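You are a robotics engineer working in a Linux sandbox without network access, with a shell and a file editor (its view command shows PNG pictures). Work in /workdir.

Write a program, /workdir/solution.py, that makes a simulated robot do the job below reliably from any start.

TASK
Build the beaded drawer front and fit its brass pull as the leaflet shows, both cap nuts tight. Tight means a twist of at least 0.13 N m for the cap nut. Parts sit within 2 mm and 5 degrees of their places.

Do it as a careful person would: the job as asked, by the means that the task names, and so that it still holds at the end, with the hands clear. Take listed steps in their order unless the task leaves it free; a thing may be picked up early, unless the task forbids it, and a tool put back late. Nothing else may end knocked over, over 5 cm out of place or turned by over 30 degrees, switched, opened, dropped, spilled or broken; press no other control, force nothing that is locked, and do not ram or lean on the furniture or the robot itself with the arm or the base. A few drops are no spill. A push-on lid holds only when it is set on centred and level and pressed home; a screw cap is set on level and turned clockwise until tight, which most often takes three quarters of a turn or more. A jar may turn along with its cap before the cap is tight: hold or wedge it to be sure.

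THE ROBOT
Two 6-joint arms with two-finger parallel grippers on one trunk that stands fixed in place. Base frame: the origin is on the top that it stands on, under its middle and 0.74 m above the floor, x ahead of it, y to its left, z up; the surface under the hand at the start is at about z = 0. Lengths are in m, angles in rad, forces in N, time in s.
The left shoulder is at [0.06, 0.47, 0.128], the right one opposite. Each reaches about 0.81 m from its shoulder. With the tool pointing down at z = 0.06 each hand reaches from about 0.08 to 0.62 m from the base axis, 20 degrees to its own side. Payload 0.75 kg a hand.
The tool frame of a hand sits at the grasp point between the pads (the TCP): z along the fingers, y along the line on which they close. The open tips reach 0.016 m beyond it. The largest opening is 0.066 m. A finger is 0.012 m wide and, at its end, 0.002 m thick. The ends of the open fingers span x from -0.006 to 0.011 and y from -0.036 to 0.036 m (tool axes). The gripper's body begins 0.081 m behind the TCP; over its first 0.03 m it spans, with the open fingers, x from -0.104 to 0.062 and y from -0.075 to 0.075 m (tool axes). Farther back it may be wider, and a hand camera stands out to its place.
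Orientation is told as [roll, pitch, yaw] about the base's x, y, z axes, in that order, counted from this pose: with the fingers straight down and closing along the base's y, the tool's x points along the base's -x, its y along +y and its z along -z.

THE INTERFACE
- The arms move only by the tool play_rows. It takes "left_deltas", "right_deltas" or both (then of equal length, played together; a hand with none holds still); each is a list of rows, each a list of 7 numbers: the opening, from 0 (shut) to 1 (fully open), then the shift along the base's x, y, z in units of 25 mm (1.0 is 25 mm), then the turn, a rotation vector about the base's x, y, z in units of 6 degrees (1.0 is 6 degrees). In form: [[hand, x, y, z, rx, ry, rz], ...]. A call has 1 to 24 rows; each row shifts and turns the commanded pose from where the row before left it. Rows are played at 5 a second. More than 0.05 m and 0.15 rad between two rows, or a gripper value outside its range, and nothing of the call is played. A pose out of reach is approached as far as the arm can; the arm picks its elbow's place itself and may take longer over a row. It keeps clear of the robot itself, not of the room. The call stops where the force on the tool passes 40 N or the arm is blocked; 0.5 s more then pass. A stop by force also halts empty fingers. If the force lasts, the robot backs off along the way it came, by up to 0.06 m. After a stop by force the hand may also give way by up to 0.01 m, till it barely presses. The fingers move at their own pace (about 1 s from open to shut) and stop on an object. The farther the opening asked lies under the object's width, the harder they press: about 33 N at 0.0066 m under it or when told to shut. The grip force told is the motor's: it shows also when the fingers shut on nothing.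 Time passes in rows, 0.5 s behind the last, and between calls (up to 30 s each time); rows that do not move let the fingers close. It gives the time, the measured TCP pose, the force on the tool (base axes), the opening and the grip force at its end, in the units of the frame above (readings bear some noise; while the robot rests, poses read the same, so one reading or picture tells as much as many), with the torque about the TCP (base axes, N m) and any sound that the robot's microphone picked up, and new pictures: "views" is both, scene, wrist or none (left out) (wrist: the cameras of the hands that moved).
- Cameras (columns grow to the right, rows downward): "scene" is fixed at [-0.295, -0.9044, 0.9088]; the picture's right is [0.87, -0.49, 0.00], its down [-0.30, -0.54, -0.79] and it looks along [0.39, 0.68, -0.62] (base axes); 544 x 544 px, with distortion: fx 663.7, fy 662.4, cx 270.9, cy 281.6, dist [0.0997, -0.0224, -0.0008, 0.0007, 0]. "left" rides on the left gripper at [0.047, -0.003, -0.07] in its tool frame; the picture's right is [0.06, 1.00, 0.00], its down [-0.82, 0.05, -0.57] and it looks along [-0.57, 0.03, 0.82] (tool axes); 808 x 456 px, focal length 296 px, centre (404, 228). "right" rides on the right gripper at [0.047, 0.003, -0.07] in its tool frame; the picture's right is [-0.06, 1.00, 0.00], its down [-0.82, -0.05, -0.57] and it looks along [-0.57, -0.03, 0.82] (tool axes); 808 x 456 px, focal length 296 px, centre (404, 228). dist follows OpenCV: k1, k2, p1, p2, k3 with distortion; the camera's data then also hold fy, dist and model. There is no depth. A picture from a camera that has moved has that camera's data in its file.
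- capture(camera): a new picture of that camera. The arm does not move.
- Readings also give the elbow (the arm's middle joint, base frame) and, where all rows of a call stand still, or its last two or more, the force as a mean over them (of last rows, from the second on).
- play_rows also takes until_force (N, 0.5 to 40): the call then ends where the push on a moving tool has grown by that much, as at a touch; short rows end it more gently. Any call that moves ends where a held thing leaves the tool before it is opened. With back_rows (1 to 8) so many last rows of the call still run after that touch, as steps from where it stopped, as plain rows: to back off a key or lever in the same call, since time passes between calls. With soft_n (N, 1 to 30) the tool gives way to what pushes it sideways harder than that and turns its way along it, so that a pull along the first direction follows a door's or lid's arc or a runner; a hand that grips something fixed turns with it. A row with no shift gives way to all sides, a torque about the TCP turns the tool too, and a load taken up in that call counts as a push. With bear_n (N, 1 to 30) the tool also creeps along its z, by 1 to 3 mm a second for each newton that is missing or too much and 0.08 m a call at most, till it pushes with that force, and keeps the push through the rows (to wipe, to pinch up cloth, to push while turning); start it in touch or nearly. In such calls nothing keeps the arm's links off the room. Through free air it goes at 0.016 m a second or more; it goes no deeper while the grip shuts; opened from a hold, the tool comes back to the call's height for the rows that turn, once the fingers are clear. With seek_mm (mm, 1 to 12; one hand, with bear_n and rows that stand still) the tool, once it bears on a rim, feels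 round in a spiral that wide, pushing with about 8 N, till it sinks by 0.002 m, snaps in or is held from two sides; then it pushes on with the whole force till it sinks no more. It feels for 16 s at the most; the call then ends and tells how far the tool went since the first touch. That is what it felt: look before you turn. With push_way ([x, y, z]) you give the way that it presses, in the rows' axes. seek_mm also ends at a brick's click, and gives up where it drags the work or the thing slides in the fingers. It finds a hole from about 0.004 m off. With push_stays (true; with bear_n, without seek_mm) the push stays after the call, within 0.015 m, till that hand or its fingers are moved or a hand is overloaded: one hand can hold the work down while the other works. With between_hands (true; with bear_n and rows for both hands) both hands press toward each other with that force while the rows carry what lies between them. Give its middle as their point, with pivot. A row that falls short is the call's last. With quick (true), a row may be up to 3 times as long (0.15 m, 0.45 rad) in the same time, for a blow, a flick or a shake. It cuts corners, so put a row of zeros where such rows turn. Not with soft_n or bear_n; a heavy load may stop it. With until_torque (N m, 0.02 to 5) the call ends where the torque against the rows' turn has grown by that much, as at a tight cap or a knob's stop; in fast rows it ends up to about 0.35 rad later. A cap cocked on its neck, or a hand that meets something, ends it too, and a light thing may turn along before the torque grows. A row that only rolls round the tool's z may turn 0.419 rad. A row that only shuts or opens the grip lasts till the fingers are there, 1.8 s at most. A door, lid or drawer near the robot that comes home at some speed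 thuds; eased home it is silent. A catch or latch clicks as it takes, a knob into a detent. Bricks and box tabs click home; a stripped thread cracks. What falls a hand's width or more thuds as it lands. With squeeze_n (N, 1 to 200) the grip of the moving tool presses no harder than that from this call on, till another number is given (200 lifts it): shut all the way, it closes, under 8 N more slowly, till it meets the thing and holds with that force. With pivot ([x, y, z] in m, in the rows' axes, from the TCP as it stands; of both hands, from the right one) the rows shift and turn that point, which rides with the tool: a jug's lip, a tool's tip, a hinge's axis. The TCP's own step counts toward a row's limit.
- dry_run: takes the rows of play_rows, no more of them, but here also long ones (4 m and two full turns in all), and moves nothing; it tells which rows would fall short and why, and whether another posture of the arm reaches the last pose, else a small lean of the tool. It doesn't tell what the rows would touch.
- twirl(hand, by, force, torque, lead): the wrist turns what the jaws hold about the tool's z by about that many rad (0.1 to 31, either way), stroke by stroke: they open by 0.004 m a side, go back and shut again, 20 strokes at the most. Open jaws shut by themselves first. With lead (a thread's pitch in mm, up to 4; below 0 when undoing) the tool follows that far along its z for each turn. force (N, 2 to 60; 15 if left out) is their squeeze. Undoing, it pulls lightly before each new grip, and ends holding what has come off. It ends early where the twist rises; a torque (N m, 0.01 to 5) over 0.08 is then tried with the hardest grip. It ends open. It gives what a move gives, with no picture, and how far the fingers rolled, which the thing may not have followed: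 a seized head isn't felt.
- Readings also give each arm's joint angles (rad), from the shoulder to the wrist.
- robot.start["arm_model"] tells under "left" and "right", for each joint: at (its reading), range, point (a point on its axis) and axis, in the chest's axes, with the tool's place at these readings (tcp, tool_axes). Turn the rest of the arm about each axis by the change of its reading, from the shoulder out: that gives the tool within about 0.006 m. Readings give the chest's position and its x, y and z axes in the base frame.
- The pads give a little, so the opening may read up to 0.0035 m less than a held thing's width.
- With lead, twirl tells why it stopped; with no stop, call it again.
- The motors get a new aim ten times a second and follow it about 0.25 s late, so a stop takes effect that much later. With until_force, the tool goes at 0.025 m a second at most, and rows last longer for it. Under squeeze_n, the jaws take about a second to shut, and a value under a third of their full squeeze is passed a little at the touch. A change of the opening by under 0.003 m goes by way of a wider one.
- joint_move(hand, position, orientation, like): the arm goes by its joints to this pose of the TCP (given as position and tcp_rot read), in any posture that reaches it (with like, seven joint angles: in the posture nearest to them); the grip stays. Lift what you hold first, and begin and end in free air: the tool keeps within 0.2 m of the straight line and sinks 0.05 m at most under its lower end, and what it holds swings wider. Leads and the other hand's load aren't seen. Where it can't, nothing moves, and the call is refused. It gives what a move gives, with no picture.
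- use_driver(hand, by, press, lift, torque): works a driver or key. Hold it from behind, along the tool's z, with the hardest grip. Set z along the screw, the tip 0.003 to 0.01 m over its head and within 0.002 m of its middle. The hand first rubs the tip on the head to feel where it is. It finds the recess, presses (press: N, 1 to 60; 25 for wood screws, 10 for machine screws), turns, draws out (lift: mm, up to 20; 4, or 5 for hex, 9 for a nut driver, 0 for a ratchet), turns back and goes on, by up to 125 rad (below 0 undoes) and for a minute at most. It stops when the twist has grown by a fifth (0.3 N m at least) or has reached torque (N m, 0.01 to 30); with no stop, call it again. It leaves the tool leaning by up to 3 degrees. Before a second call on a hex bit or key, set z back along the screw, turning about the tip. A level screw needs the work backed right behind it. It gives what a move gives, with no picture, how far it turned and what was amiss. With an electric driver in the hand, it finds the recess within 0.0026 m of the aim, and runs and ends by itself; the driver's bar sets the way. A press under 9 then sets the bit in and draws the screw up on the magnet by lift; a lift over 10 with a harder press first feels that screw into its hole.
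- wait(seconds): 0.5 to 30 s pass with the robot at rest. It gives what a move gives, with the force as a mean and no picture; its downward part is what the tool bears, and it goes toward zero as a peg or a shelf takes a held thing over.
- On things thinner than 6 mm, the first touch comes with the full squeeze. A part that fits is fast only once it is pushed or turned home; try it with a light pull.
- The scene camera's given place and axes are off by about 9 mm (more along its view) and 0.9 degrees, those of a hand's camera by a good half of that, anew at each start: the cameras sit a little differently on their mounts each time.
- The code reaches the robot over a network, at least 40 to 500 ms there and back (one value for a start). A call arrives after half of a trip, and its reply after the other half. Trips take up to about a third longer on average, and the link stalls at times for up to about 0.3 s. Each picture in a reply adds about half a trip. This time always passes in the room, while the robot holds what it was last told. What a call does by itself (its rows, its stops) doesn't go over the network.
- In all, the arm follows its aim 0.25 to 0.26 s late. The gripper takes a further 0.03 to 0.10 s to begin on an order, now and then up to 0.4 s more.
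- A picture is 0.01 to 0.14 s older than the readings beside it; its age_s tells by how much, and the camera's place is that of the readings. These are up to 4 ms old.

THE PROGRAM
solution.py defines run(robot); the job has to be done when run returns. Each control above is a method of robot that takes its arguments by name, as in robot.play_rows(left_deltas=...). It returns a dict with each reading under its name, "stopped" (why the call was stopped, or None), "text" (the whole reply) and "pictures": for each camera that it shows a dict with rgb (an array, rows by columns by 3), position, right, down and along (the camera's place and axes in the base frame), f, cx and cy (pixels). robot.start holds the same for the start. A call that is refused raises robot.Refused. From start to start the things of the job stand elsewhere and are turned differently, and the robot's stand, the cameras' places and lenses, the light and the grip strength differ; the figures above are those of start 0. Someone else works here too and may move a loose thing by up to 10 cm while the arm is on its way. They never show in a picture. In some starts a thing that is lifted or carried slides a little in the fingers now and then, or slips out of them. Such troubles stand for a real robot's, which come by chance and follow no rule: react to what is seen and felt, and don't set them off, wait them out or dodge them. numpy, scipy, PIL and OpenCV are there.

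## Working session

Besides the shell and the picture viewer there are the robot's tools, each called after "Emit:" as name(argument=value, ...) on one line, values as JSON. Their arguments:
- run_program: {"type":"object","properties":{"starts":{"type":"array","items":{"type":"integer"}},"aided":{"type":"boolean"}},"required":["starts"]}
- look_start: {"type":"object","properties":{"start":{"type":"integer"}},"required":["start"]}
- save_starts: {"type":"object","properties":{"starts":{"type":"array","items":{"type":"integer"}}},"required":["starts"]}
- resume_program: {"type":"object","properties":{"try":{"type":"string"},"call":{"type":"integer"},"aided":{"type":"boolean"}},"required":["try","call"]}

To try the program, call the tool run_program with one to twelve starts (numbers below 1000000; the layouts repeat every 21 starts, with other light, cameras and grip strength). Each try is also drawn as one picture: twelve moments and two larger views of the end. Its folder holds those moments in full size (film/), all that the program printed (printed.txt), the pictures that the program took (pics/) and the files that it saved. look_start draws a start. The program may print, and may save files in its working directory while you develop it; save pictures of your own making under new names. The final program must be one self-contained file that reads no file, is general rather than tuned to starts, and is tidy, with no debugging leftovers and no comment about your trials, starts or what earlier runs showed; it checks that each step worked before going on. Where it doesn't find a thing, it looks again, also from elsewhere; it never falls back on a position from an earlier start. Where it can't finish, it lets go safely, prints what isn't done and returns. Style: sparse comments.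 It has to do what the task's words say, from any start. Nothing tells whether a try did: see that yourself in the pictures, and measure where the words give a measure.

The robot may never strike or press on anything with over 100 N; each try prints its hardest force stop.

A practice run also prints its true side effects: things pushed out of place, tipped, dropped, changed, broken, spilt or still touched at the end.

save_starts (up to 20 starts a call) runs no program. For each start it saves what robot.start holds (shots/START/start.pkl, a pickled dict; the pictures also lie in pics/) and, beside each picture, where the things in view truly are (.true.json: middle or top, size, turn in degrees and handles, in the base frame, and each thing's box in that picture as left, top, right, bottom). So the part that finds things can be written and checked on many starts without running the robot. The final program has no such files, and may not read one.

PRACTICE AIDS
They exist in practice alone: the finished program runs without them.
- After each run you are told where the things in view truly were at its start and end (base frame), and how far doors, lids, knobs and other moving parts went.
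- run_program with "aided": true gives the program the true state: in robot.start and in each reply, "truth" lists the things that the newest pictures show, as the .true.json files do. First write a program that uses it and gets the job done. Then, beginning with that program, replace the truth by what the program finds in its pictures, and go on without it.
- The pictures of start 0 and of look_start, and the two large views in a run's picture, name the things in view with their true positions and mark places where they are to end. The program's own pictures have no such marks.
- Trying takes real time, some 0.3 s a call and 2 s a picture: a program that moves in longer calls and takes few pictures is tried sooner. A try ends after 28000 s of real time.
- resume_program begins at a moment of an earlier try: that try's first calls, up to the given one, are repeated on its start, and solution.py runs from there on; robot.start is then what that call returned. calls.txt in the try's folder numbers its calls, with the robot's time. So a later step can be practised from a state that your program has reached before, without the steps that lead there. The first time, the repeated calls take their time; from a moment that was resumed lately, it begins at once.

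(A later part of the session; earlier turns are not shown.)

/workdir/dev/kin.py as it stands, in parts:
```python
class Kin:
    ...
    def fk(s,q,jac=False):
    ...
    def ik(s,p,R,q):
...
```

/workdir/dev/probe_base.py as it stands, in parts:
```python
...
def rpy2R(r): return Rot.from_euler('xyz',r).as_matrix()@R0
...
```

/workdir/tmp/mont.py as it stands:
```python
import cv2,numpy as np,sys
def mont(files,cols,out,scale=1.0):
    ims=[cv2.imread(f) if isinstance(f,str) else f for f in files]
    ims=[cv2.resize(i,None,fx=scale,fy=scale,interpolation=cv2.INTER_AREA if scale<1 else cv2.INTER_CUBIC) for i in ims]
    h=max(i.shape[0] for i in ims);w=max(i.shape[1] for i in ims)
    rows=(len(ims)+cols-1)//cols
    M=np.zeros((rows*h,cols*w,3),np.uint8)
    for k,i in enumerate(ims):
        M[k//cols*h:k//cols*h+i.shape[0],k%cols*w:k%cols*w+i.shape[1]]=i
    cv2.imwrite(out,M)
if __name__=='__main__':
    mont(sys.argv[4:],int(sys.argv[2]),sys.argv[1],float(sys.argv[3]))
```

Emit:
run_program(starts=[0,21,42])

```text
start 0: the program ran to its end; ended at 219 s after 183 calls; force stops 0; side effects: none; picture: runs/004_start0/film.png
truly, at the start (base frame, m): drawer front middle [0.33, 0.045, 0.031], turned -90.0 degrees; short frame piece middle [0.292, 0.355, 0.013], turned 124.0 degrees; long frame piece middle [0.395, 0.345, 0.013], turned -90.0 degrees; long bead middle [0.451, -0.253, 0.017], turned -86.0 degrees; short bead middle [0.367, -0.198, 0.017], turned -86.0 degrees; pull foot middle [0.19, 0.087, 0.01], turned -89.0 degrees; short frame piece middle [0.126, 0.236, 0.007], turned 98.0 degrees; long frame piece middle [0.465, 0.345, 0.013], turned -90.0 degrees; long bead middle [0.411, -0.256, 0.017], turned -86.0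 degrees; short bead middle [0.375, -0.318, 0.017], turned -86.0 degrees; pull foot middle [0.456, -0.01, 0.01], turned -74.0 degrees; pull bar middle [0.313, -0.262, 0.017], turned -86.0 degrees; cap nut middle [0.247, -0.295, 0.013], turned -86.0 degrees; cap nut middle [0.251, -0.355, 0.013], turned -86.0 degrees; drawer front leaflet middle [0.623, -0.05, 0.133], turned -87.0 degrees; bead board middle [0.343, -0.26, 0.007], turned -86.0 degrees
truly, at the end (base frame, m): drawer front middle [0.33, 0.045, 0.031], turned -90.0 degrees; short frame piece middle [0.292, 0.355, 0.013], turned 124.0 degrees; long frame piece middle [0.395, 0.345, 0.013], turned -90.0 degrees; long bead middle [0.451, -0.253, 0.017], turned -86.0 degrees; short bead middle [0.367, -0.198, 0.017], turned -86.0 degrees; pull foot middle [0.19, 0.087, 0.01], turned -89.0 degrees; short frame piece middle [0.126, 0.236, 0.007], turned 98.0 degrees; long frame piece middle [0.465, 0.345, 0.013], turned -90.0 degrees; long bead middle [0.411, -0.256, 0.017], turned -86.0 degrees; short bead middle [0.375, -0.318, 0.017], turned -86.0 degrees; pull foot middle [0.456, -0.01, 0.01], turned -74.0 degrees; pull bar middle [0.313, -0.262, 0.017], turned -86.0 degrees; cap nut middle [0.247, -0.295, 0.013], turned -86.0 degrees; cap nut middle [0.251, -0.355, 0.013], turned -86.0 degrees; blue pyjama top middle [0.324, -0.5, 0.029]; frame board middle [0.36, 0.345, 0.005], turned -90.0 degrees
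  -0.08   0.122] [0. 0. 0.] err mm [ 0.1 -1.8 -0.1] deg [-0.11 -0.29 -0.  ] F [2.2, 3.0, 2.5] w 0.066 t 203.8
right cmd [ 0.3  -0.08  0.12] [0. 0. 0.] err mm [-0.1 -2.   0.2] deg [-0.11 -0.29  0.11] F [2.7, 3.2, 2.4] w 0.066 t 204.8
right cmd [ 0.3   -0.08   0.118] [0. 0. 0.] err mm [-0.3 -2.1  0.9] deg [-0.11 -0.29  0.11] F [1.8, 1.9, 2.9] w 0.066 t 205.7
right cmd [ 0.3   -0.08   0.116] [0. 0. 0.] err mm [ 0.3 -1.4  2.3] deg [ 0.11 -0.4   0.11] F [1.0, 0.3, 2.9] w 0.066 t 206.6
right cmd [ 0.3   -0.08   0.114] [0. 0. 0.] err mm [-0.1 -1.4  3.1] deg [ 0.   -0.4   0.11] F [1.5, 0.6, 3.7] w 0.066 t 207.5
right cmd [ 0.3   -0.08   0.112] [0. 0. 0.] err mm [-0.1 -1.3  2.3] deg [ 0.   -0.29  0.11] F [1.0, 2.1, 3.4] w 0.066 t 208.4
right cmd [ 0.3  -0.08  0.11] [0. 0. 0.] err mm [ 0.4 -0.9  2.8] deg [ 0.11 -0.4   0.11] F [1.2, 0.8, 3.2] w 0.066 t 209.3
right cmd [ 0.3   -0.08   0.108] [0. 0. 0.] err mm [-0.1 -1.4  2.5] deg [ 0.11 -0.4   0.11] F [1.3, 0.7, 3.6] w 0.066 t 210.3
right cmd [ 0.3  -0.08  0.11] [0. 0. 0.] err mm [-0.3 -1.8  0.3] deg [ 0.   -0.29  0.11] F [0.0, 0.7, 1.3] w 0.066 t 211.2
right cmd [ 0.3   -0.08   0.112] [0. 0. 0.] err mm [-0.9 -3.  -1.7] deg [-0.4  -0.06  0.11] F [-1.9, -3.1, 0.1] w 0.066 t 212.1
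right cmd [ 0.3   -0.08   0.114] [0. 0. 0.] err mm [-1.7 -4.  -3.8] deg [-0.57  0.06  0.11] F [-2.6, -4.3, -0.8] w 0.066 t 213.1
right cmd [ 0.3   -0.08   0.116] [0. 0. 0.] err mm [-2.3 -4.6 -5.8] deg [-0.92  0.17  0.12] F [-2.6, -5.7, -2.6] w 0.066 t 214.0
right cmd [ 0.3   -0.08   0.118] [0. 0. 0.] err mm [-2.4 -4.8 -7.4] deg [-0.97  0.29  0.12] F [-2.6, -5.4, -3.3] w 0.066 t 214.9
right cmd [ 0.3  -0.08  0.12] [0. 0. 0.] err mm [-1.9 -4.1 -6.7] deg [-0.92  0.17  0.12] F [-2.6, -5.3, -4.2] w 0.066 t 215.9
steps 77.98412990570068
right cmd [ 0.3  -0.4   0.25] [0. 0. 0.] err mm [-1.8  1.8 -3.3] deg [ 0.    0.92 -0.11] F [-0.9, 1.3, -4.5] w 0.066 t 219.0
.
.
.
.
.
.
.
.
.
.
.
.
.
.
.
.
.
.
.
.
.
.
.
.
.
.
.
.
.
.
.
.
.
.
.
.
.
.
.
.
.
.
.
.
.
.
.
.
.
.
.
.
.
.
.
.
.
.
.
.
.
.
.
.
.
.
.
.
.
.
.
.
.
.
.
.
.
.
.
.
.
.
.
.
.
.
.
.
.
.
.
.
.
.
.
.
.
.
.
.
.
.
.
.
.
.
.
.
.
.
.
.
.
.
.
.
.
.
.
.
.
.
.
.
.
.
.
.
.
.
.
.
.
.
.
.
.
.
.
.
.
.
.
.
.
.
.
.
.
.
.
.
.
.
.
.
.
.
.
.
.
.
.
.
.
.
.
.
.
.
.
.
.
.
.
.
.
.
.
.
.
.
.
.
.
.
.
.
.
.
.
.
.
.
.
.
.
.
.
.
.
.
.
.
.
.
.
.
.
.
.
.
.
.
.
.
.
.
.
.
.
.
.
.
.
.
.
.
.
.
.
.
.
.
.
.
.
.
.
.
.
.
.
.
.
.
.
.
.
.
.
.
.
.
.
.
.
.
.
.
.
.
.
.
.
.
.
.
.
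.
.
.
.
.
.
.
.
.
.
.
.
.
.
.
.
.
.
.
.
.
.
.
.
.
.
.
.
.
.
.

start 21: the program ran to its end; ended at 237 s after 183 calls; force stops 0; side effects: none; picture: runs/004_start21/film.png
truly, at the start (base frame, m): drawer front middle [0.33, 0.045, 0.031], turned -90.0 degrees; short frame piece middle [0.292, 0.355, 0.013], turned 124.0 degrees; long frame piece middle [0.395, 0.345, 0.013], turned -90.0 degrees; long bead middle [0.451, -0.253, 0.017], turned -86.0 degrees; short bead middle [0.367, -0.198, 0.017], turned -86.0 degrees; pull foot middle [0.19, 0.087, 0.01], turned -89.0 degrees; short frame piece middle [0.126, 0.236, 0.007], turned 98.0 degrees; long frame piece middle [0.465, 0.345, 0.013], turned -90.0 degrees; long bead middle [0.411, -0.255, 0.017], turned -86.0 degrees; short bead middle [0.375, -0.318, 0.017], turned -86.0 degrees; pull foot middle [0.456, -0.01, 0.01], turned -74.0 degrees; pull bar middle [0.313, -0.262, 0.017], turned -86.0 degrees; cap nut middle [0.247, -0.295, 0.013], turned -86.0 degrees; cap nut middle [0.251, -0.354, 0.013], turned -86.0 degrees; drawer front leaflet middle [0.623, -0.05, 0.133], turned -87.0 degrees; bead board middle [0.343, -0.26, 0.007], turned -86.0 degrees
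truly, at the end (base frame, m): drawer front middle [0.33, 0.045, 0.031], turned -90.0 degrees; short frame piece middle [0.292, 0.355, 0.013], turned 124.0 degrees; long frame piece middle [0.395, 0.345, 0.013], turned -90.0 degrees; long bead middle [0.451, -0.253, 0.017], turned -86.0 degrees; short bead middle [0.367, -0.198, 0.017], turned -86.0 degrees; pull foot middle [0.19, 0.087, 0.01], turned -89.0 degrees; short frame piece middle [0.126, 0.236, 0.007], turned 98.0 degrees; long frame piece middle [0.465, 0.345, 0.013], turned -90.0 degrees; long bead middle [0.411, -0.255, 0.017], turned -86.0 degrees; short bead middle [0.375, -0.318, 0.017], turned -86.0 degrees; pull foot middle [0.456, -0.01, 0.01], turned -74.0 degrees; pull bar middle [0.313, -0.262, 0.017], turned -86.0 degrees; cap nut middle [0.247, -0.295, 0.013], turned -86.0 degrees; cap nut middle [0.251, -0.354, 0.013], turned -86.0 degrees; blue pyjama top middle [0.324, -0.5, 0.029]; frame board middle [0.36, 0.345, 0.005], turned -90.0 degrees
0.08   0.122] [0. 0. 0.] err mm [-0.1 -1.9 -0.1] deg [-0.17 -0.4  -0.23] F [2.8, 2.9, 2.4] w 0.066 t 220.3
right cmd [ 0.3  -0.08  0.12] [0. 0. 0.] err mm [-0.3 -2.  -0.3] deg [-0.12 -0.52 -0.23] F [2.1, 2.0, 2.6] w 0.066 t 221.3
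right cmd [ 0.3   -0.08   0.118] [0. 0. 0.] err mm [-0.4 -1.9  0.2] deg [-0.   -0.52 -0.23] F [1.1, 2.2, 2.4] w 0.066 t 222.3
right cmd [ 0.3   -0.08   0.116] [0. 0. 0.] err mm [-0.5 -2.6  0. ] deg [-0.12 -0.52 -0.23] F [1.5, 1.9, 3.6] w 0.066 t 223.3
right cmd [ 0.3   -0.08   0.114] [0. 0. 0.] err mm [-0.7 -2.7  0.7] deg [-0.   -0.52 -0.23] F [2.1, 1.3, 3.0] w 0.066 t 224.3
right cmd [ 0.3   -0.08   0.112] [0. 0. 0.] err mm [-0.8 -2.4  1.8] deg [ 0.11 -0.57 -0.23] F [1.4, 1.0, 2.6] w 0.066 t 225.3
right cmd [ 0.3  -0.08  0.11] [0. 0. 0.] err mm [-0.7 -2.2  1.8] deg [ 0.11 -0.57 -0.23] F [1.1, 0.1, 2.8] w 0.066 t 226.3
right cmd [ 0.3   -0.08   0.108] [0. 0. 0.] err mm [-0.6 -1.9  2.8] deg [ 0.11 -0.57 -0.23] F [0.8, 0.3, 3.0] w 0.066 t 227.4
right cmd [ 0.3  -0.08  0.11] [0. 0. 0.] err mm [-0.8 -2.1  0.6] deg [-0.   -0.57 -0.23] F [-0.5, -1.5, 1.8] w 0.066 t 228.3
right cmd [ 0.3   -0.08   0.112] [0. 0. 0.] err mm [-1.6 -3.  -1.7] deg [-0.29 -0.4  -0.12] F [-4.0, -6.5, -0.3] w 0.066 t 229.4
right cmd [ 0.3   -0.08   0.114] [0. 0. 0.] err mm [-2.4 -4.2 -3.5] deg [-0.63 -0.17 -0.12] F [-4.3, -7.4, -2.3] w 0.066 t 230.3
right cmd [ 0.3   -0.08   0.116] [0. 0. 0.] err mm [-2.2 -3.9 -3.9] deg [-0.69 -0.11 -0.17] F [-4.0, -9.0, -2.2] w 0.066 t 231.4
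right cmd [ 0.3   -0.08   0.118] [0. 0. 0.] err mm [-2.6 -4.4 -5.5] deg [-0.92  0.   -0.17] F [-3.3, -5.9, -2.5] w 0.066 t 232.4
right cmd [ 0.3  -0.08  0.12] [0. 0. 0.] err mm [-2.1 -4.2 -5.8] deg [-0.92  0.   -0.17] F [-3.3, -6.4, -2.2] w 0.066 t 233.5
steps 85.05993056297302
right cmd [ 0.3  -0.4   0.25] [0. 0. 0.] err mm [-1.1  0.2 -2.4] deg [ 0.    0.63 -0.4 ] F [-0.9, 0.1, -4.0] w 0.066 t 236.7
.
.
.
.
.
.
.
.
.
.
.
.
.
.
.
.
.
.
.
.
.
.
.
.
.
.
.
.
.
.
.
.
.
.
.
.
.
.
.
.
.
.
.
.
.
.
.
.
.
.
.
.
.
.
.
.
.
.
.
.
.
.
.
.
.
.
.
.
.
.
.
.
.
.
.
.
.
.
.
.
.
.
.
.
.
.
.
.
.
.
.
.
.
.
.
.
.
.
.
.
.
.
.
.
.
.
.
.
.
.
.
.
.
.
.
.
.
.
.
.
.
.
.
.
.
.
.
.
.
.
.
.
.
.
.
.
.
.
.
.
.
.
.
.
.
.
.
.
.
.
.
.
.
.
.
.
.
.
.
.
.
.
.
.
.
.
.
.
.
.
.
.
.
.
.
.
.
.
.
.
.
.
.
.
.
.
.
.
.
.
.
.
.
.
.
.
.
.
.
.
.
.
.
.
.
.
.
.
.
.
.
.
.
.
.
.
.
.
.
.
.
.
.
.
.
.
.
.
.
.
.
.
.
.
.
.
.
.
.
.
.
.
.
.
.
.
.
.
.
.
.
.
.
.
.
.
.
.
.
.
.
.
.
.
.
.
.
.
.
.
.
.
.
.
.
.
.
.
.
.
.
.
.
.
.
.
.
.
.
.
.
.
.
.
.
.
.
.
.
.

start 42: the program ran to its end; ended at 224 s after 183 calls; force stops 0; side effects: none; picture: runs/004_start42/film.png
truly, at the start (base frame, m): drawer front middle [0.33, 0.045, 0.031], turned -90.0 degrees; short frame piece middle [0.292, 0.355, 0.013], turned 124.0 degrees; long frame piece middle [0.395, 0.345, 0.013], turned -90.0 degrees; long bead middle [0.451, -0.253, 0.017], turned -86.0 degrees; short bead middle [0.367, -0.198, 0.017], turned -86.0 degrees; pull foot middle [0.19, 0.087, 0.01], turned -89.0 degrees; short frame piece middle [0.126, 0.236, 0.007], turned 98.0 degrees; long frame piece middle [0.465, 0.345, 0.013], turned -90.0 degrees; long bead middle [0.411, -0.255, 0.017], turned -86.0 degrees; short bead middle [0.375, -0.318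, 0.017], turned -86.0 degrees; pull foot middle [0.456, -0.01, 0.01], turned -74.0 degrees; pull bar middle [0.313, -0.262, 0.017], turned -86.0 degrees; cap nut middle [0.247, -0.295, 0.013], turned -86.0 degrees; cap nut middle [0.251, -0.354, 0.013], turned -86.0 degrees; bead board middle [0.343, -0.26, 0.007], turned -86.0 degrees; blue pyjama top middle [0.324, -0.5, 0.029]
truly, at the end (base frame, m): drawer front middle [0.33, 0.045, 0.031], turned -90.0 degrees; short frame piece middle [0.292, 0.355, 0.013], turned 124.0 degrees; long frame piece middle [0.395, 0.345, 0.013], turned -90.0 degrees; long bead middle [0.451, -0.253, 0.017], turned -86.0 degrees; short bead middle [0.367, -0.198, 0.017], turned -86.0 degrees; pull foot middle [0.19, 0.087, 0.01], turned -89.0 degrees; short frame piece middle [0.126, 0.236, 0.007], turned 98.0 degrees; long frame piece middle [0.465, 0.345, 0.013], turned -90.0 degrees; long bead middle [0.411, -0.255, 0.017], turned -86.0 degrees; short bead middle [0.375, -0.318, 0.017], turned -86.0 degrees; pull foot middle [0.456, -0.01, 0.01], turned -74.0 degrees; pull bar middle [0.313, -0.262, 0.017], turned -86.0 degrees; cap nut middle [0.247, -0.295, 0.013], turned -86.0 degrees; cap nut middle [0.251, -0.354, 0.013], turned -86.0 degrees; blue pyjama top middle [0.324, -0.5, 0.029]; frame board middle [0.36, 0.345, 0.005], turned -90.0 degrees
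[0. 0. 0.] err mm [ 0.7 -1.   1.7] deg [ 0.17 -0.4   0.  ] F [0.9, 1.2, 3.5] w 0.0663 t 208.2
right cmd [ 0.3  -0.08  0.12] [0. 0. 0.] err mm [ 0.4 -0.8  2.8] deg [ 0.17 -0.52  0.  ] F [0.6, 0.7, 2.5] w 0.0663 t 209.1
right cmd [ 0.3   -0.08   0.118] [0. 0. 0.] err mm [ 0.1 -1.6  2.5] deg [ 0.17 -0.4   0.  ] F [1.6, 0.9, 2.9] w 0.0663 t 210.1
right cmd [ 0.3   -0.08   0.116] [0. 0. 0.] err mm [ 0.5 -1.3  2.8] deg [ 0.17 -0.52  0.  ] F [1.2, 0.5, 4.1] w 0.0663 t 211.0
right cmd [ 0.3   -0.08   0.114] [0. 0. 0.] err mm [ 0.5 -0.8  3.8] deg [ 0.17 -0.52  0.  ] F [1.0, 0.6, 3.2] w 0.0663 t 212.0
right cmd [ 0.3   -0.08   0.112] [0. 0. 0.] err mm [-0.2 -1.9  2.8] deg [ 0.06 -0.4   0.06] F [2.0, 1.4, 2.4] w 0.0663 t 213.0
right cmd [ 0.3  -0.08  0.11] [0. 0. 0.] err mm [ 0.  -1.3  2.7] deg [ 0.17 -0.52  0.06] F [1.3, 0.3, 3.5] w 0.0663 t 213.9
right cmd [ 0.3   -0.08   0.108] [0. 0. 0.] err mm [ 0.3 -1.3  2.8] deg [ 0.17 -0.52  0.06] F [1.1, 1.4, 4.3] w 0.0663 t 214.8
right cmd [ 0.3  -0.08  0.11] [0. 0. 0.] err mm [-0.3 -1.9  0.6] deg [ 0.06 -0.4   0.06] F [0.0, -1.8, 1.2] w 0.0663 t 215.8
right cmd [ 0.3   -0.08   0.112] [0. 0. 0.] err mm [-1.  -3.  -1.4] deg [-0.29 -0.23  0.11] F [-3.2, -5.5, -1.3] w 0.0663 t 216.7
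right cmd [ 0.3   -0.08   0.114] [0. 0. 0.] err mm [-1.6 -3.9 -3.5] deg [-0.52 -0.    0.11] F [-3.3, -6.0, -0.7] w 0.0663 t 217.6
right cmd [ 0.3   -0.08   0.116] [0. 0. 0.] err mm [-1.6 -3.6 -3.7] deg [-0.57  0.11  0.12] F [-4.6, -8.2, -1.7] w 0.0663 t 218.6
right cmd [ 0.3   -0.08   0.118] [0. 0. 0.] err mm [-1.4 -3.1 -4.2] deg [-0.57  0.11  0.12] F [-4.4, -7.3, -2.3] w 0.0663 t 219.5
right cmd [ 0.3  -0.08  0.12] [0. 0. 0.] err mm [-1.6 -3.5 -6. ] deg [-0.69  0.11  0.12] F [-3.3, -5.4, -2.5] w 0.0663 t 220.4
steps 77.91148781776428
right cmd [ 0.3  -0.4   0.25] [0. 0. 0.] err mm [-2.9  0.4 -2.3] deg [ 0.06  0.8  -0.17] F [-0.5, 0.3, -5.0] w 0.0663 t 223.7
.
.
.
.
.
.
.
.
.
.
.
.
.
.
.
.
.
.
.
.
.
.
.
.
.
.
.
.
.
.
.
.
.
.
.
.
.
.
.
.
.
.
.
.
.
.
.
.
.
.
.
.
.
.
.
.
.
.
.
.
.
.
.
.
.
.
.
.
.
.
.
.
.
.
.
.
.
.
.
.
.
.
.
.
.
.
.
.
.
.
.
.
.
.
.
.
.
.
.
.
.
.
.
.
.
.
.
.
.
.
.
.
.
.
.
.
.
.
.
.
.
.
.
.
.
.
.
.
.
.
.
.
.
.
.
.
.
.
.
.
.
.
.
.
.
.
.
.
.
.
.
.
.
.
.
.
.
.
.
.
.
.
.
.
.
.
.
.
.
.
.
.
.
.
.
.
.
.
.
.
.
.
.
.
.
.
.
.
.
.
.
.
.
.
.
.
.
.
.
.
.
.
.
.
.
.
.
.
.
.
.
.
.
.
.
.
.
.
.
.
.
.
.
.
.
.
.
.
.
.
.
.
.
.
.
.
.
.
.
.
.
.
.
.
.
.
.
.
.
.
.
.
.
.
.
.
.
.
.
.
.
.
.
.
.
.
.
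.
.
.
.
.
.
.
.
.
.
.
.
.
.
.
.
.
.
.
.
.
.
.
.
.
.
.
.
.
.
.
.
.
```

```bash
cd /workdir; ls runs; grep -h -E "cpus|tour|steps|STOP" runs/*/printed.txt
```

```text
003_start0
004_start0
004_start21
004_start42
cpus 2 /workdir/runs/004_start0 1797908950.4485643
tour 34.65247845649719
steps 72.81187152862549
tour 38.02550745010376
steps 77.98412990570068
cpus 2 /workdir/runs/004_start21 1797908950.4353526
tour 34.095929861068726
steps 75.94260168075562
tour 39.25738048553467
steps 85.05993056297302
cpus 2 /workdir/runs/004_start42 1797908950.842557
tour 34.50596380233765
steps 73.33702969551086
tour 37.38653039932251
steps 77.91148781776428
```

```bash
cd /workdir; cat > dev/an1.py <<'E'
import sys; exec(open('dev/probe_base.py').read()); exec(open('dev/kin.py').read())
np.set_printoptions(linewidth=200,suppress=True,precision=1)
L=pickle.load(open(sys.argv[1]+'/log.pkl','rb'))
h=sys.argv[2]
K=Kin(L[0]['out']['arm_model'][h])
prev=None
for i,e in enumerate(L):
    o=e['out']
    if i and h+'_deltas' not in e['kw'] and not(e['name']=='wait'): continue
    q=np.array(o[h+'_joint angles'])[K.idx]
    p=np.array(o[h+'_position']);R=rpy2R(o[h+'_tcp_rot'])
    T=K.fk(q)
    qc,_=K.ik(*e['cmd'][h],q)
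    qm,_=K.ik(p,R,q)
    if prev is not None and i<int(sys.argv[3]): print(i,e['name'][:4],'dqc',(qc-prev[0])*1e3,'err',(q-qc)*1e3,'fk',(T[:3,3]-p)*1e3)
    prev=(qc,q)
E
python3 dev/an1.py runs/004_start0 left 66
```

```text
2 play dqc [   68.5  -374.3   885.9   -38.3  -605.6 -2539.1] err [ -8.3  47.3 -56.9  11.6  76.9   0.9] fk [-0.2  0.1 -0.2]
3 play dqc [ -57.6   -5.2 -109.2   -6.2  194.4  219.6] err [ -2.7  43.4 -48.8  19.8  68.5  -8.7] fk [-0.1 -0.2  0.3]
4 play dqc [   9.4   -9.1  197.4   62.1 -210.5  289.5] err [-12.1  30.5 -32.2  23.7  52.  -19.1] fk [-0.  -0.4  0. ]
5 play dqc [  31.8   43.7  -18.4 -152.2  -18.4  338.6] err [-14.9  -3.1  -9.8  32.9  35.4 -26.7] fk [ 0.3 -0.3  0.2]
6 play dqc [ -27.5   65.9 -394.5  110.1  344.1  229.2] err [ -4.4   8.  -20.3  25.8  35.3  -8.9] fk [ 0.1 -0.  -0.1]
7 play dqc [ -33.2  -90.7  464.1  -40.  -340.5  264.5] err [ -6.2  12.7  -8.4  30.8  23.9 -24.4] fk [-0.1  0.2  0.7]
8 play dqc [ -56.3   -8.2 -137.8  163.1   51.9  199.1] err [ -3.9  12.9  14.3  26.7   7.9 -15.5] fk [ 0.3 -0.2 -0.6]
9 play dqc [  37.9   57.6    1.2 -114.7  -42.7  336.7] err [-10.8 -22.7  22.1  18.4  -4.3 -15.2] fk [-0.1  0.1  0.1]
10 play dqc [  19.8   58.9 -303.5  -55.5  283.2  293.4] err [ -7.6 -23.6  39.6  12.8 -22.5  -6.7] fk [-0.4 -0.1 -0. ]
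11 play dqc [ -92.6  -71.3  393.9  124.9 -412.9  179.2] err [ -2.   -1.2  22.7   9.   -7.6 -13.9] fk [ 0.   0.  -0.2]
12 play dqc [105.9  27.2 -20.6 -95.   83.7 413.3] err [ -1.9 -26.5  37.4   1.  -16.3  -6.2] fk [-0.1 -0.  -0.3]
13 play dqc [ -21.4  -68.7 -118.5    7.   280.3  251.9] err [ 12.5   7.2  12.8 -11.    0.4  -1.2] fk [ 0.  -0.3  0.1]
14 play dqc [ -11.1  -57.6  173.   -88.4 -217.9  288.2] err [ 14.6   6.8   0.8 -17.6   8.3   6.6] fk [ 0.2 -0.1  0.1]
15 play dqc [   6.8  -39.3 -105.8  -19.5   76.1  271.7] err [  7.9  18.1  -3.3 -19.1  19.3   3.9] fk [ 0.3 -0.   0.3]
16 play dqc [  49.7   24.9  179.4  142.6 -127.1 -999.1] err [ -2.8 -20.8   7.3  -0.7  -1.6   5.1] fk [-0.3  0.   0.2]
17 wait dqc [-0.  0. -0.  0.  0. -0.] err [ -2.8 -18.8   7.3   2.3  -1.6   3.1] fk [-0.2 -0.2 -0. ]
18 wait dqc [0. 0. 0. 0. 0. 0.] err [ -2.8 -18.8   7.3   2.3  -1.6   3.1] fk [ 0.  -0.2  0.4]
19 wait dqc [ 0.  0. -0.  0.  0. -0.] err [ -2.8 -16.8   9.3   2.3  -1.6   3.1] fk [-0.1 -0.  -0.4]
20 play dqc [-3.7  3.6 -5.6 -0.   2.  -3.7] err [  0.9 -20.4  14.9   2.3  -3.6   3.8] fk [-0.1 -0.1 -0.3]
21 play dqc [-3.7  3.6 -5.7 -0.   2.1 -3.7] err [  4.6 -22.   20.5   2.3  -5.7   5.5] fk [ 0.   0.2 -0.7]
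22 play dqc [-3.7  3.6 -5.7 -0.   2.1 -3.7] err [  4.2 -22.6  22.2   2.3  -3.8   4.1] fk [0.3 0.2 0.2]
23 play dqc [-3.7  3.7 -5.8 -0.   2.1 -3.7] err [  7.9 -22.3  25.    2.4  -5.9   5.8] fk [-0.1 -0.1 -0.5]
24 play dqc [-3.6  3.7 -5.8 -0.   2.1 -3.6] err [  4.5 -21.   23.8   2.4  -7.    4.4] fk [ 0.4  0.  -0.4]
25 play dqc [-3.6  3.7 -5.9 -0.   2.2 -3.6] err [  3.2 -21.7  20.7   2.4  -3.2   2.1] fk [0.2 0.5 0.5]
26 play dqc [ 3.6 -3.7  5.9  0.  -2.2  3.6] err [ -0.5 -18.   14.8   2.4  -1.   -1.6] fk [0.1 0.6 0.5]
27 play dqc [ 3.6 -3.7  5.8  0.  -2.1  3.6] err [ -4.1 -14.3   9.    2.4  -2.9  -5.2] fk [0.3 0.3 0.6]
28 play dqc [ 3.7 -3.7  5.8  0.  -2.1  3.7] err [ -7.8 -10.6   7.2   2.3  -2.8  -6.9] fk [0.7 0.1 0.3]
29 play dqc [ 3.7 -3.6  5.7  0.  -2.1  3.7] err [-6.4 -7.   9.5  2.3 -3.7 -6.5] fk [ 0.2 -0.1  0.4]
30 play dqc [ 3.7 -3.6  5.7  0.  -2.1  3.7] err [-6.1 -3.4  7.9  2.3 -3.6 -7.2] fk [-0.4 -0.2  0.5]
31 play dqc [ 3.7 -3.6  5.6  0.  -2.   3.7] err [-6.8  0.2  7.3  2.3 -1.6 -5.9] fk [0.4 0.1 0.2]
32 play dqc [ 3.7 -3.5  5.5  0.  -2.   3.7] err [-6.6  3.7  5.7  2.3 -1.6 -5.7] fk [ 0.2 -0.  -0.2]
33 play dqc [ 3.7 -3.5  5.5  0.  -2.   3.7] err [-5.3  2.2  7.2  2.3 -0.6 -6.4] fk [-0.3  0.1  0.3]
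34 play dqc [ 3.8 -3.5  5.4  0.  -1.9  3.8] err [-7.1  2.7  6.8  2.3 -0.7 -6.2] fk [-0.   0.2 -0.1]
35 play dqc [ 3.8 -3.5  5.4  0.  -1.9  3.8] err [-5.9  2.2  4.4  2.3 -0.8 -6.9] fk [-0.1 -0.4  0.2]
36 play dqc [ 3.8 -3.4  5.3  0.  -1.9  3.8] err [-6.7  0.6 10.1  2.3 -3.9 -6.7] fk [0.2 0.3 0.3]
37 play dqc [ 3.8 -3.4  5.3  0.  -1.9  3.8] err [-6.5  2.   6.9  2.3 -2.  -5.5] fk [0.3 0.2 0.3]
38 play dqc [-3.8  3.4 -5.3 -0.   1.9 -3.8] err [-0.7 -1.4 13.1  2.3 -5.9 -1.7] fk [-0.  -0.2 -0.1]
39 play dqc [-3.8  3.4 -5.3 -0.   1.9 -3.8] err [ 3.1 -6.8 18.4  2.3 -7.8  2.1] fk [ 0.1 -0.3  0.7]
40 play dqc [-3.8  3.5 -5.4 -0.   1.9 -3.8] err [  6.9 -10.3  23.8   2.3  -7.7   3.8] fk [-0.1 -0.2  0.3]
41 play dqc [-3.8  3.5 -5.4 -0.   1.9 -3.8] err [  4.7 -13.8  22.2   2.3  -4.6   2.6] fk [ 0.3 -0.5  0.8]
42 play dqc [-3.7  3.5 -5.5 -0.   2.  -3.7] err [  5.4 -17.3  20.7   2.3  -2.6   4.3] fk [0.3 0.1 0.3]
43 play dqc [-3.7  3.5 -5.5 -0.   2.  -3.7] err [  6.2 -20.8  26.3   2.3  -4.6   5.1] fk [-0.4  0.1  0.3]
44 play dqc [-2.3 -5.8  9.  -0.  -3.2 -2.3] err [  6.5 -15.1  16.2   2.3  -1.4   5.4] fk [-0.1  0.2  0.3]
45 play dqc [-2.3 -5.7  8.9 -0.  -3.2 -2.3] err [ 6.8 -9.3 10.3  2.3 -4.2  5.7] fk [-0.1  0.   0.3]
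46 play dqc [-2.3 -5.7  8.9 -0.  -3.2 -2.3] err [ 6.1 -3.6 10.5  2.3 -4.   5. ] fk [ 0.   0.2 -0.1]
47 play dqc [-2.4 -5.7  8.8 -0.  -3.1 -2.4] err [ 4.5  1.1  8.7  2.3 -2.9  3.4] fk [0.4 0.2 0.1]
48 play dqc [-2.4 -5.6  8.7 -0.  -3.1 -2.4] err [ 4.8 -0.3  9.9  2.3 -1.8  4.7] fk [ 0.4  0.1 -0.3]
49 play dqc [-2.4 -5.6  8.6 -0.  -3.  -2.4] err [ 7.2  3.3  5.3  2.3 -1.8  5.1] fk [ 0.2 -0.1  0.2]
50 play dqc [ 2.4  5.6 -8.6  0.   3.   2.4] err [ 4.8 -2.3 15.9  2.3 -4.8  2.7] fk [-0.1  0.2 -0.5]
51 play dqc [ 2.4  5.6 -8.7  0.   3.1  2.4] err [ 2.5 -7.9 24.7  2.3 -4.9  0.4] fk [-0.2  0.4 -0.6]
52 play dqc [ 2.4  5.7 -8.8  0.   3.1  2.4] err [  0.1 -13.6  22.5   2.3  -6.   -2. ] fk [ 0.2 -0.2 -0.3]
53 play dqc [ 2.3  5.7 -8.9  0.   3.2  2.3] err [ -2.2 -19.3  24.3   2.3  -5.2  -4.3] fk [-0.1  0.2 -0.7]
54 play dqc [ 2.3  5.7 -8.9  0.   3.2  2.3] err [ -4.5 -23.1  26.2   2.3  -7.4  -6.6] fk [ 0.  -0.2 -0.2]
55 play dqc [ 2.3  5.8 -9.   0.   3.2  2.3] err [ -4.8 -21.8  25.3   2.3  -6.6  -5.9] fk [-0.2  0.2 -0.7]
56 play dqc [ 2.3  5.8 -9.1  0.   3.3  2.3] err [ -7.1 -22.6  23.3   2.3  -4.9  -8.2] fk [ 0.2  0.1 -0.5]
57 play dqc [ 2.3  5.8 -9.2  0.   3.3  2.3] err [ -5.4 -21.5  20.5   2.3  -4.2  -6.5] fk [-0.2 -0.2  0.1]
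58 play dqc [ 2.2  5.9 -9.2  0.   3.4  2.2] err [ -6.6 -22.3  25.7   2.3  -7.6  -5.7] fk [0.6 0.2 0.2]
59 play dqc [ 2.2  5.9 -9.3  0.   3.4  2.2] err [ -6.9 -21.2  23.1   2.3  -8.   -6. ] fk [0.7 0.1 0.5]
60 play dqc [ 2.2  5.9 -9.4  0.   3.5  2.2] err [ -5.1 -20.1  22.5   2.3  -7.5  -6.2] fk [-0.5 -0.2  0.2]
61 play dqc [ 2.2  6.  -9.5  0.   3.5  2.2] err [ -6.3 -23.1  25.    2.3  -8.   -6.4] fk [ 0.3 -0.1  0.2]
62 play dqc [-2.2 -6.   9.5 -0.  -3.5 -2.2] err [ -4.1 -17.1  13.5   2.3  -4.5  -4.2] fk [ 0.5 -0.4  0.8]
63 play dqc [-2.2 -5.9  9.4 -0.  -3.5 -2.2] err [ -1.9 -11.2   8.1   2.3  -3.   -2. ] fk [0.1 0.3 0.3]
64 play dqc [-2.2 -5.9  9.3 -0.  -3.4 -2.2] err [ 0.4 -5.3  6.7  2.3 -2.6  0.3] fk [0.4 0.3 0.6]
65 play dqc [-2.2 -5.9  9.2 -0.  -3.4 -2.2] err [ 2.6  0.5  8.5  2.3 -3.2  2.5] fk [0.1 0.2 0.3]
```

```bash
cd /workdir; ls runs/004_start0/pics/*.png | wc -l; python3 tmp/mont.py tmp/a.png 3 0.66 $(ls runs/004_start21/pics/*.png | sed -n '4~2p' | head -15)
```

```text
31
```

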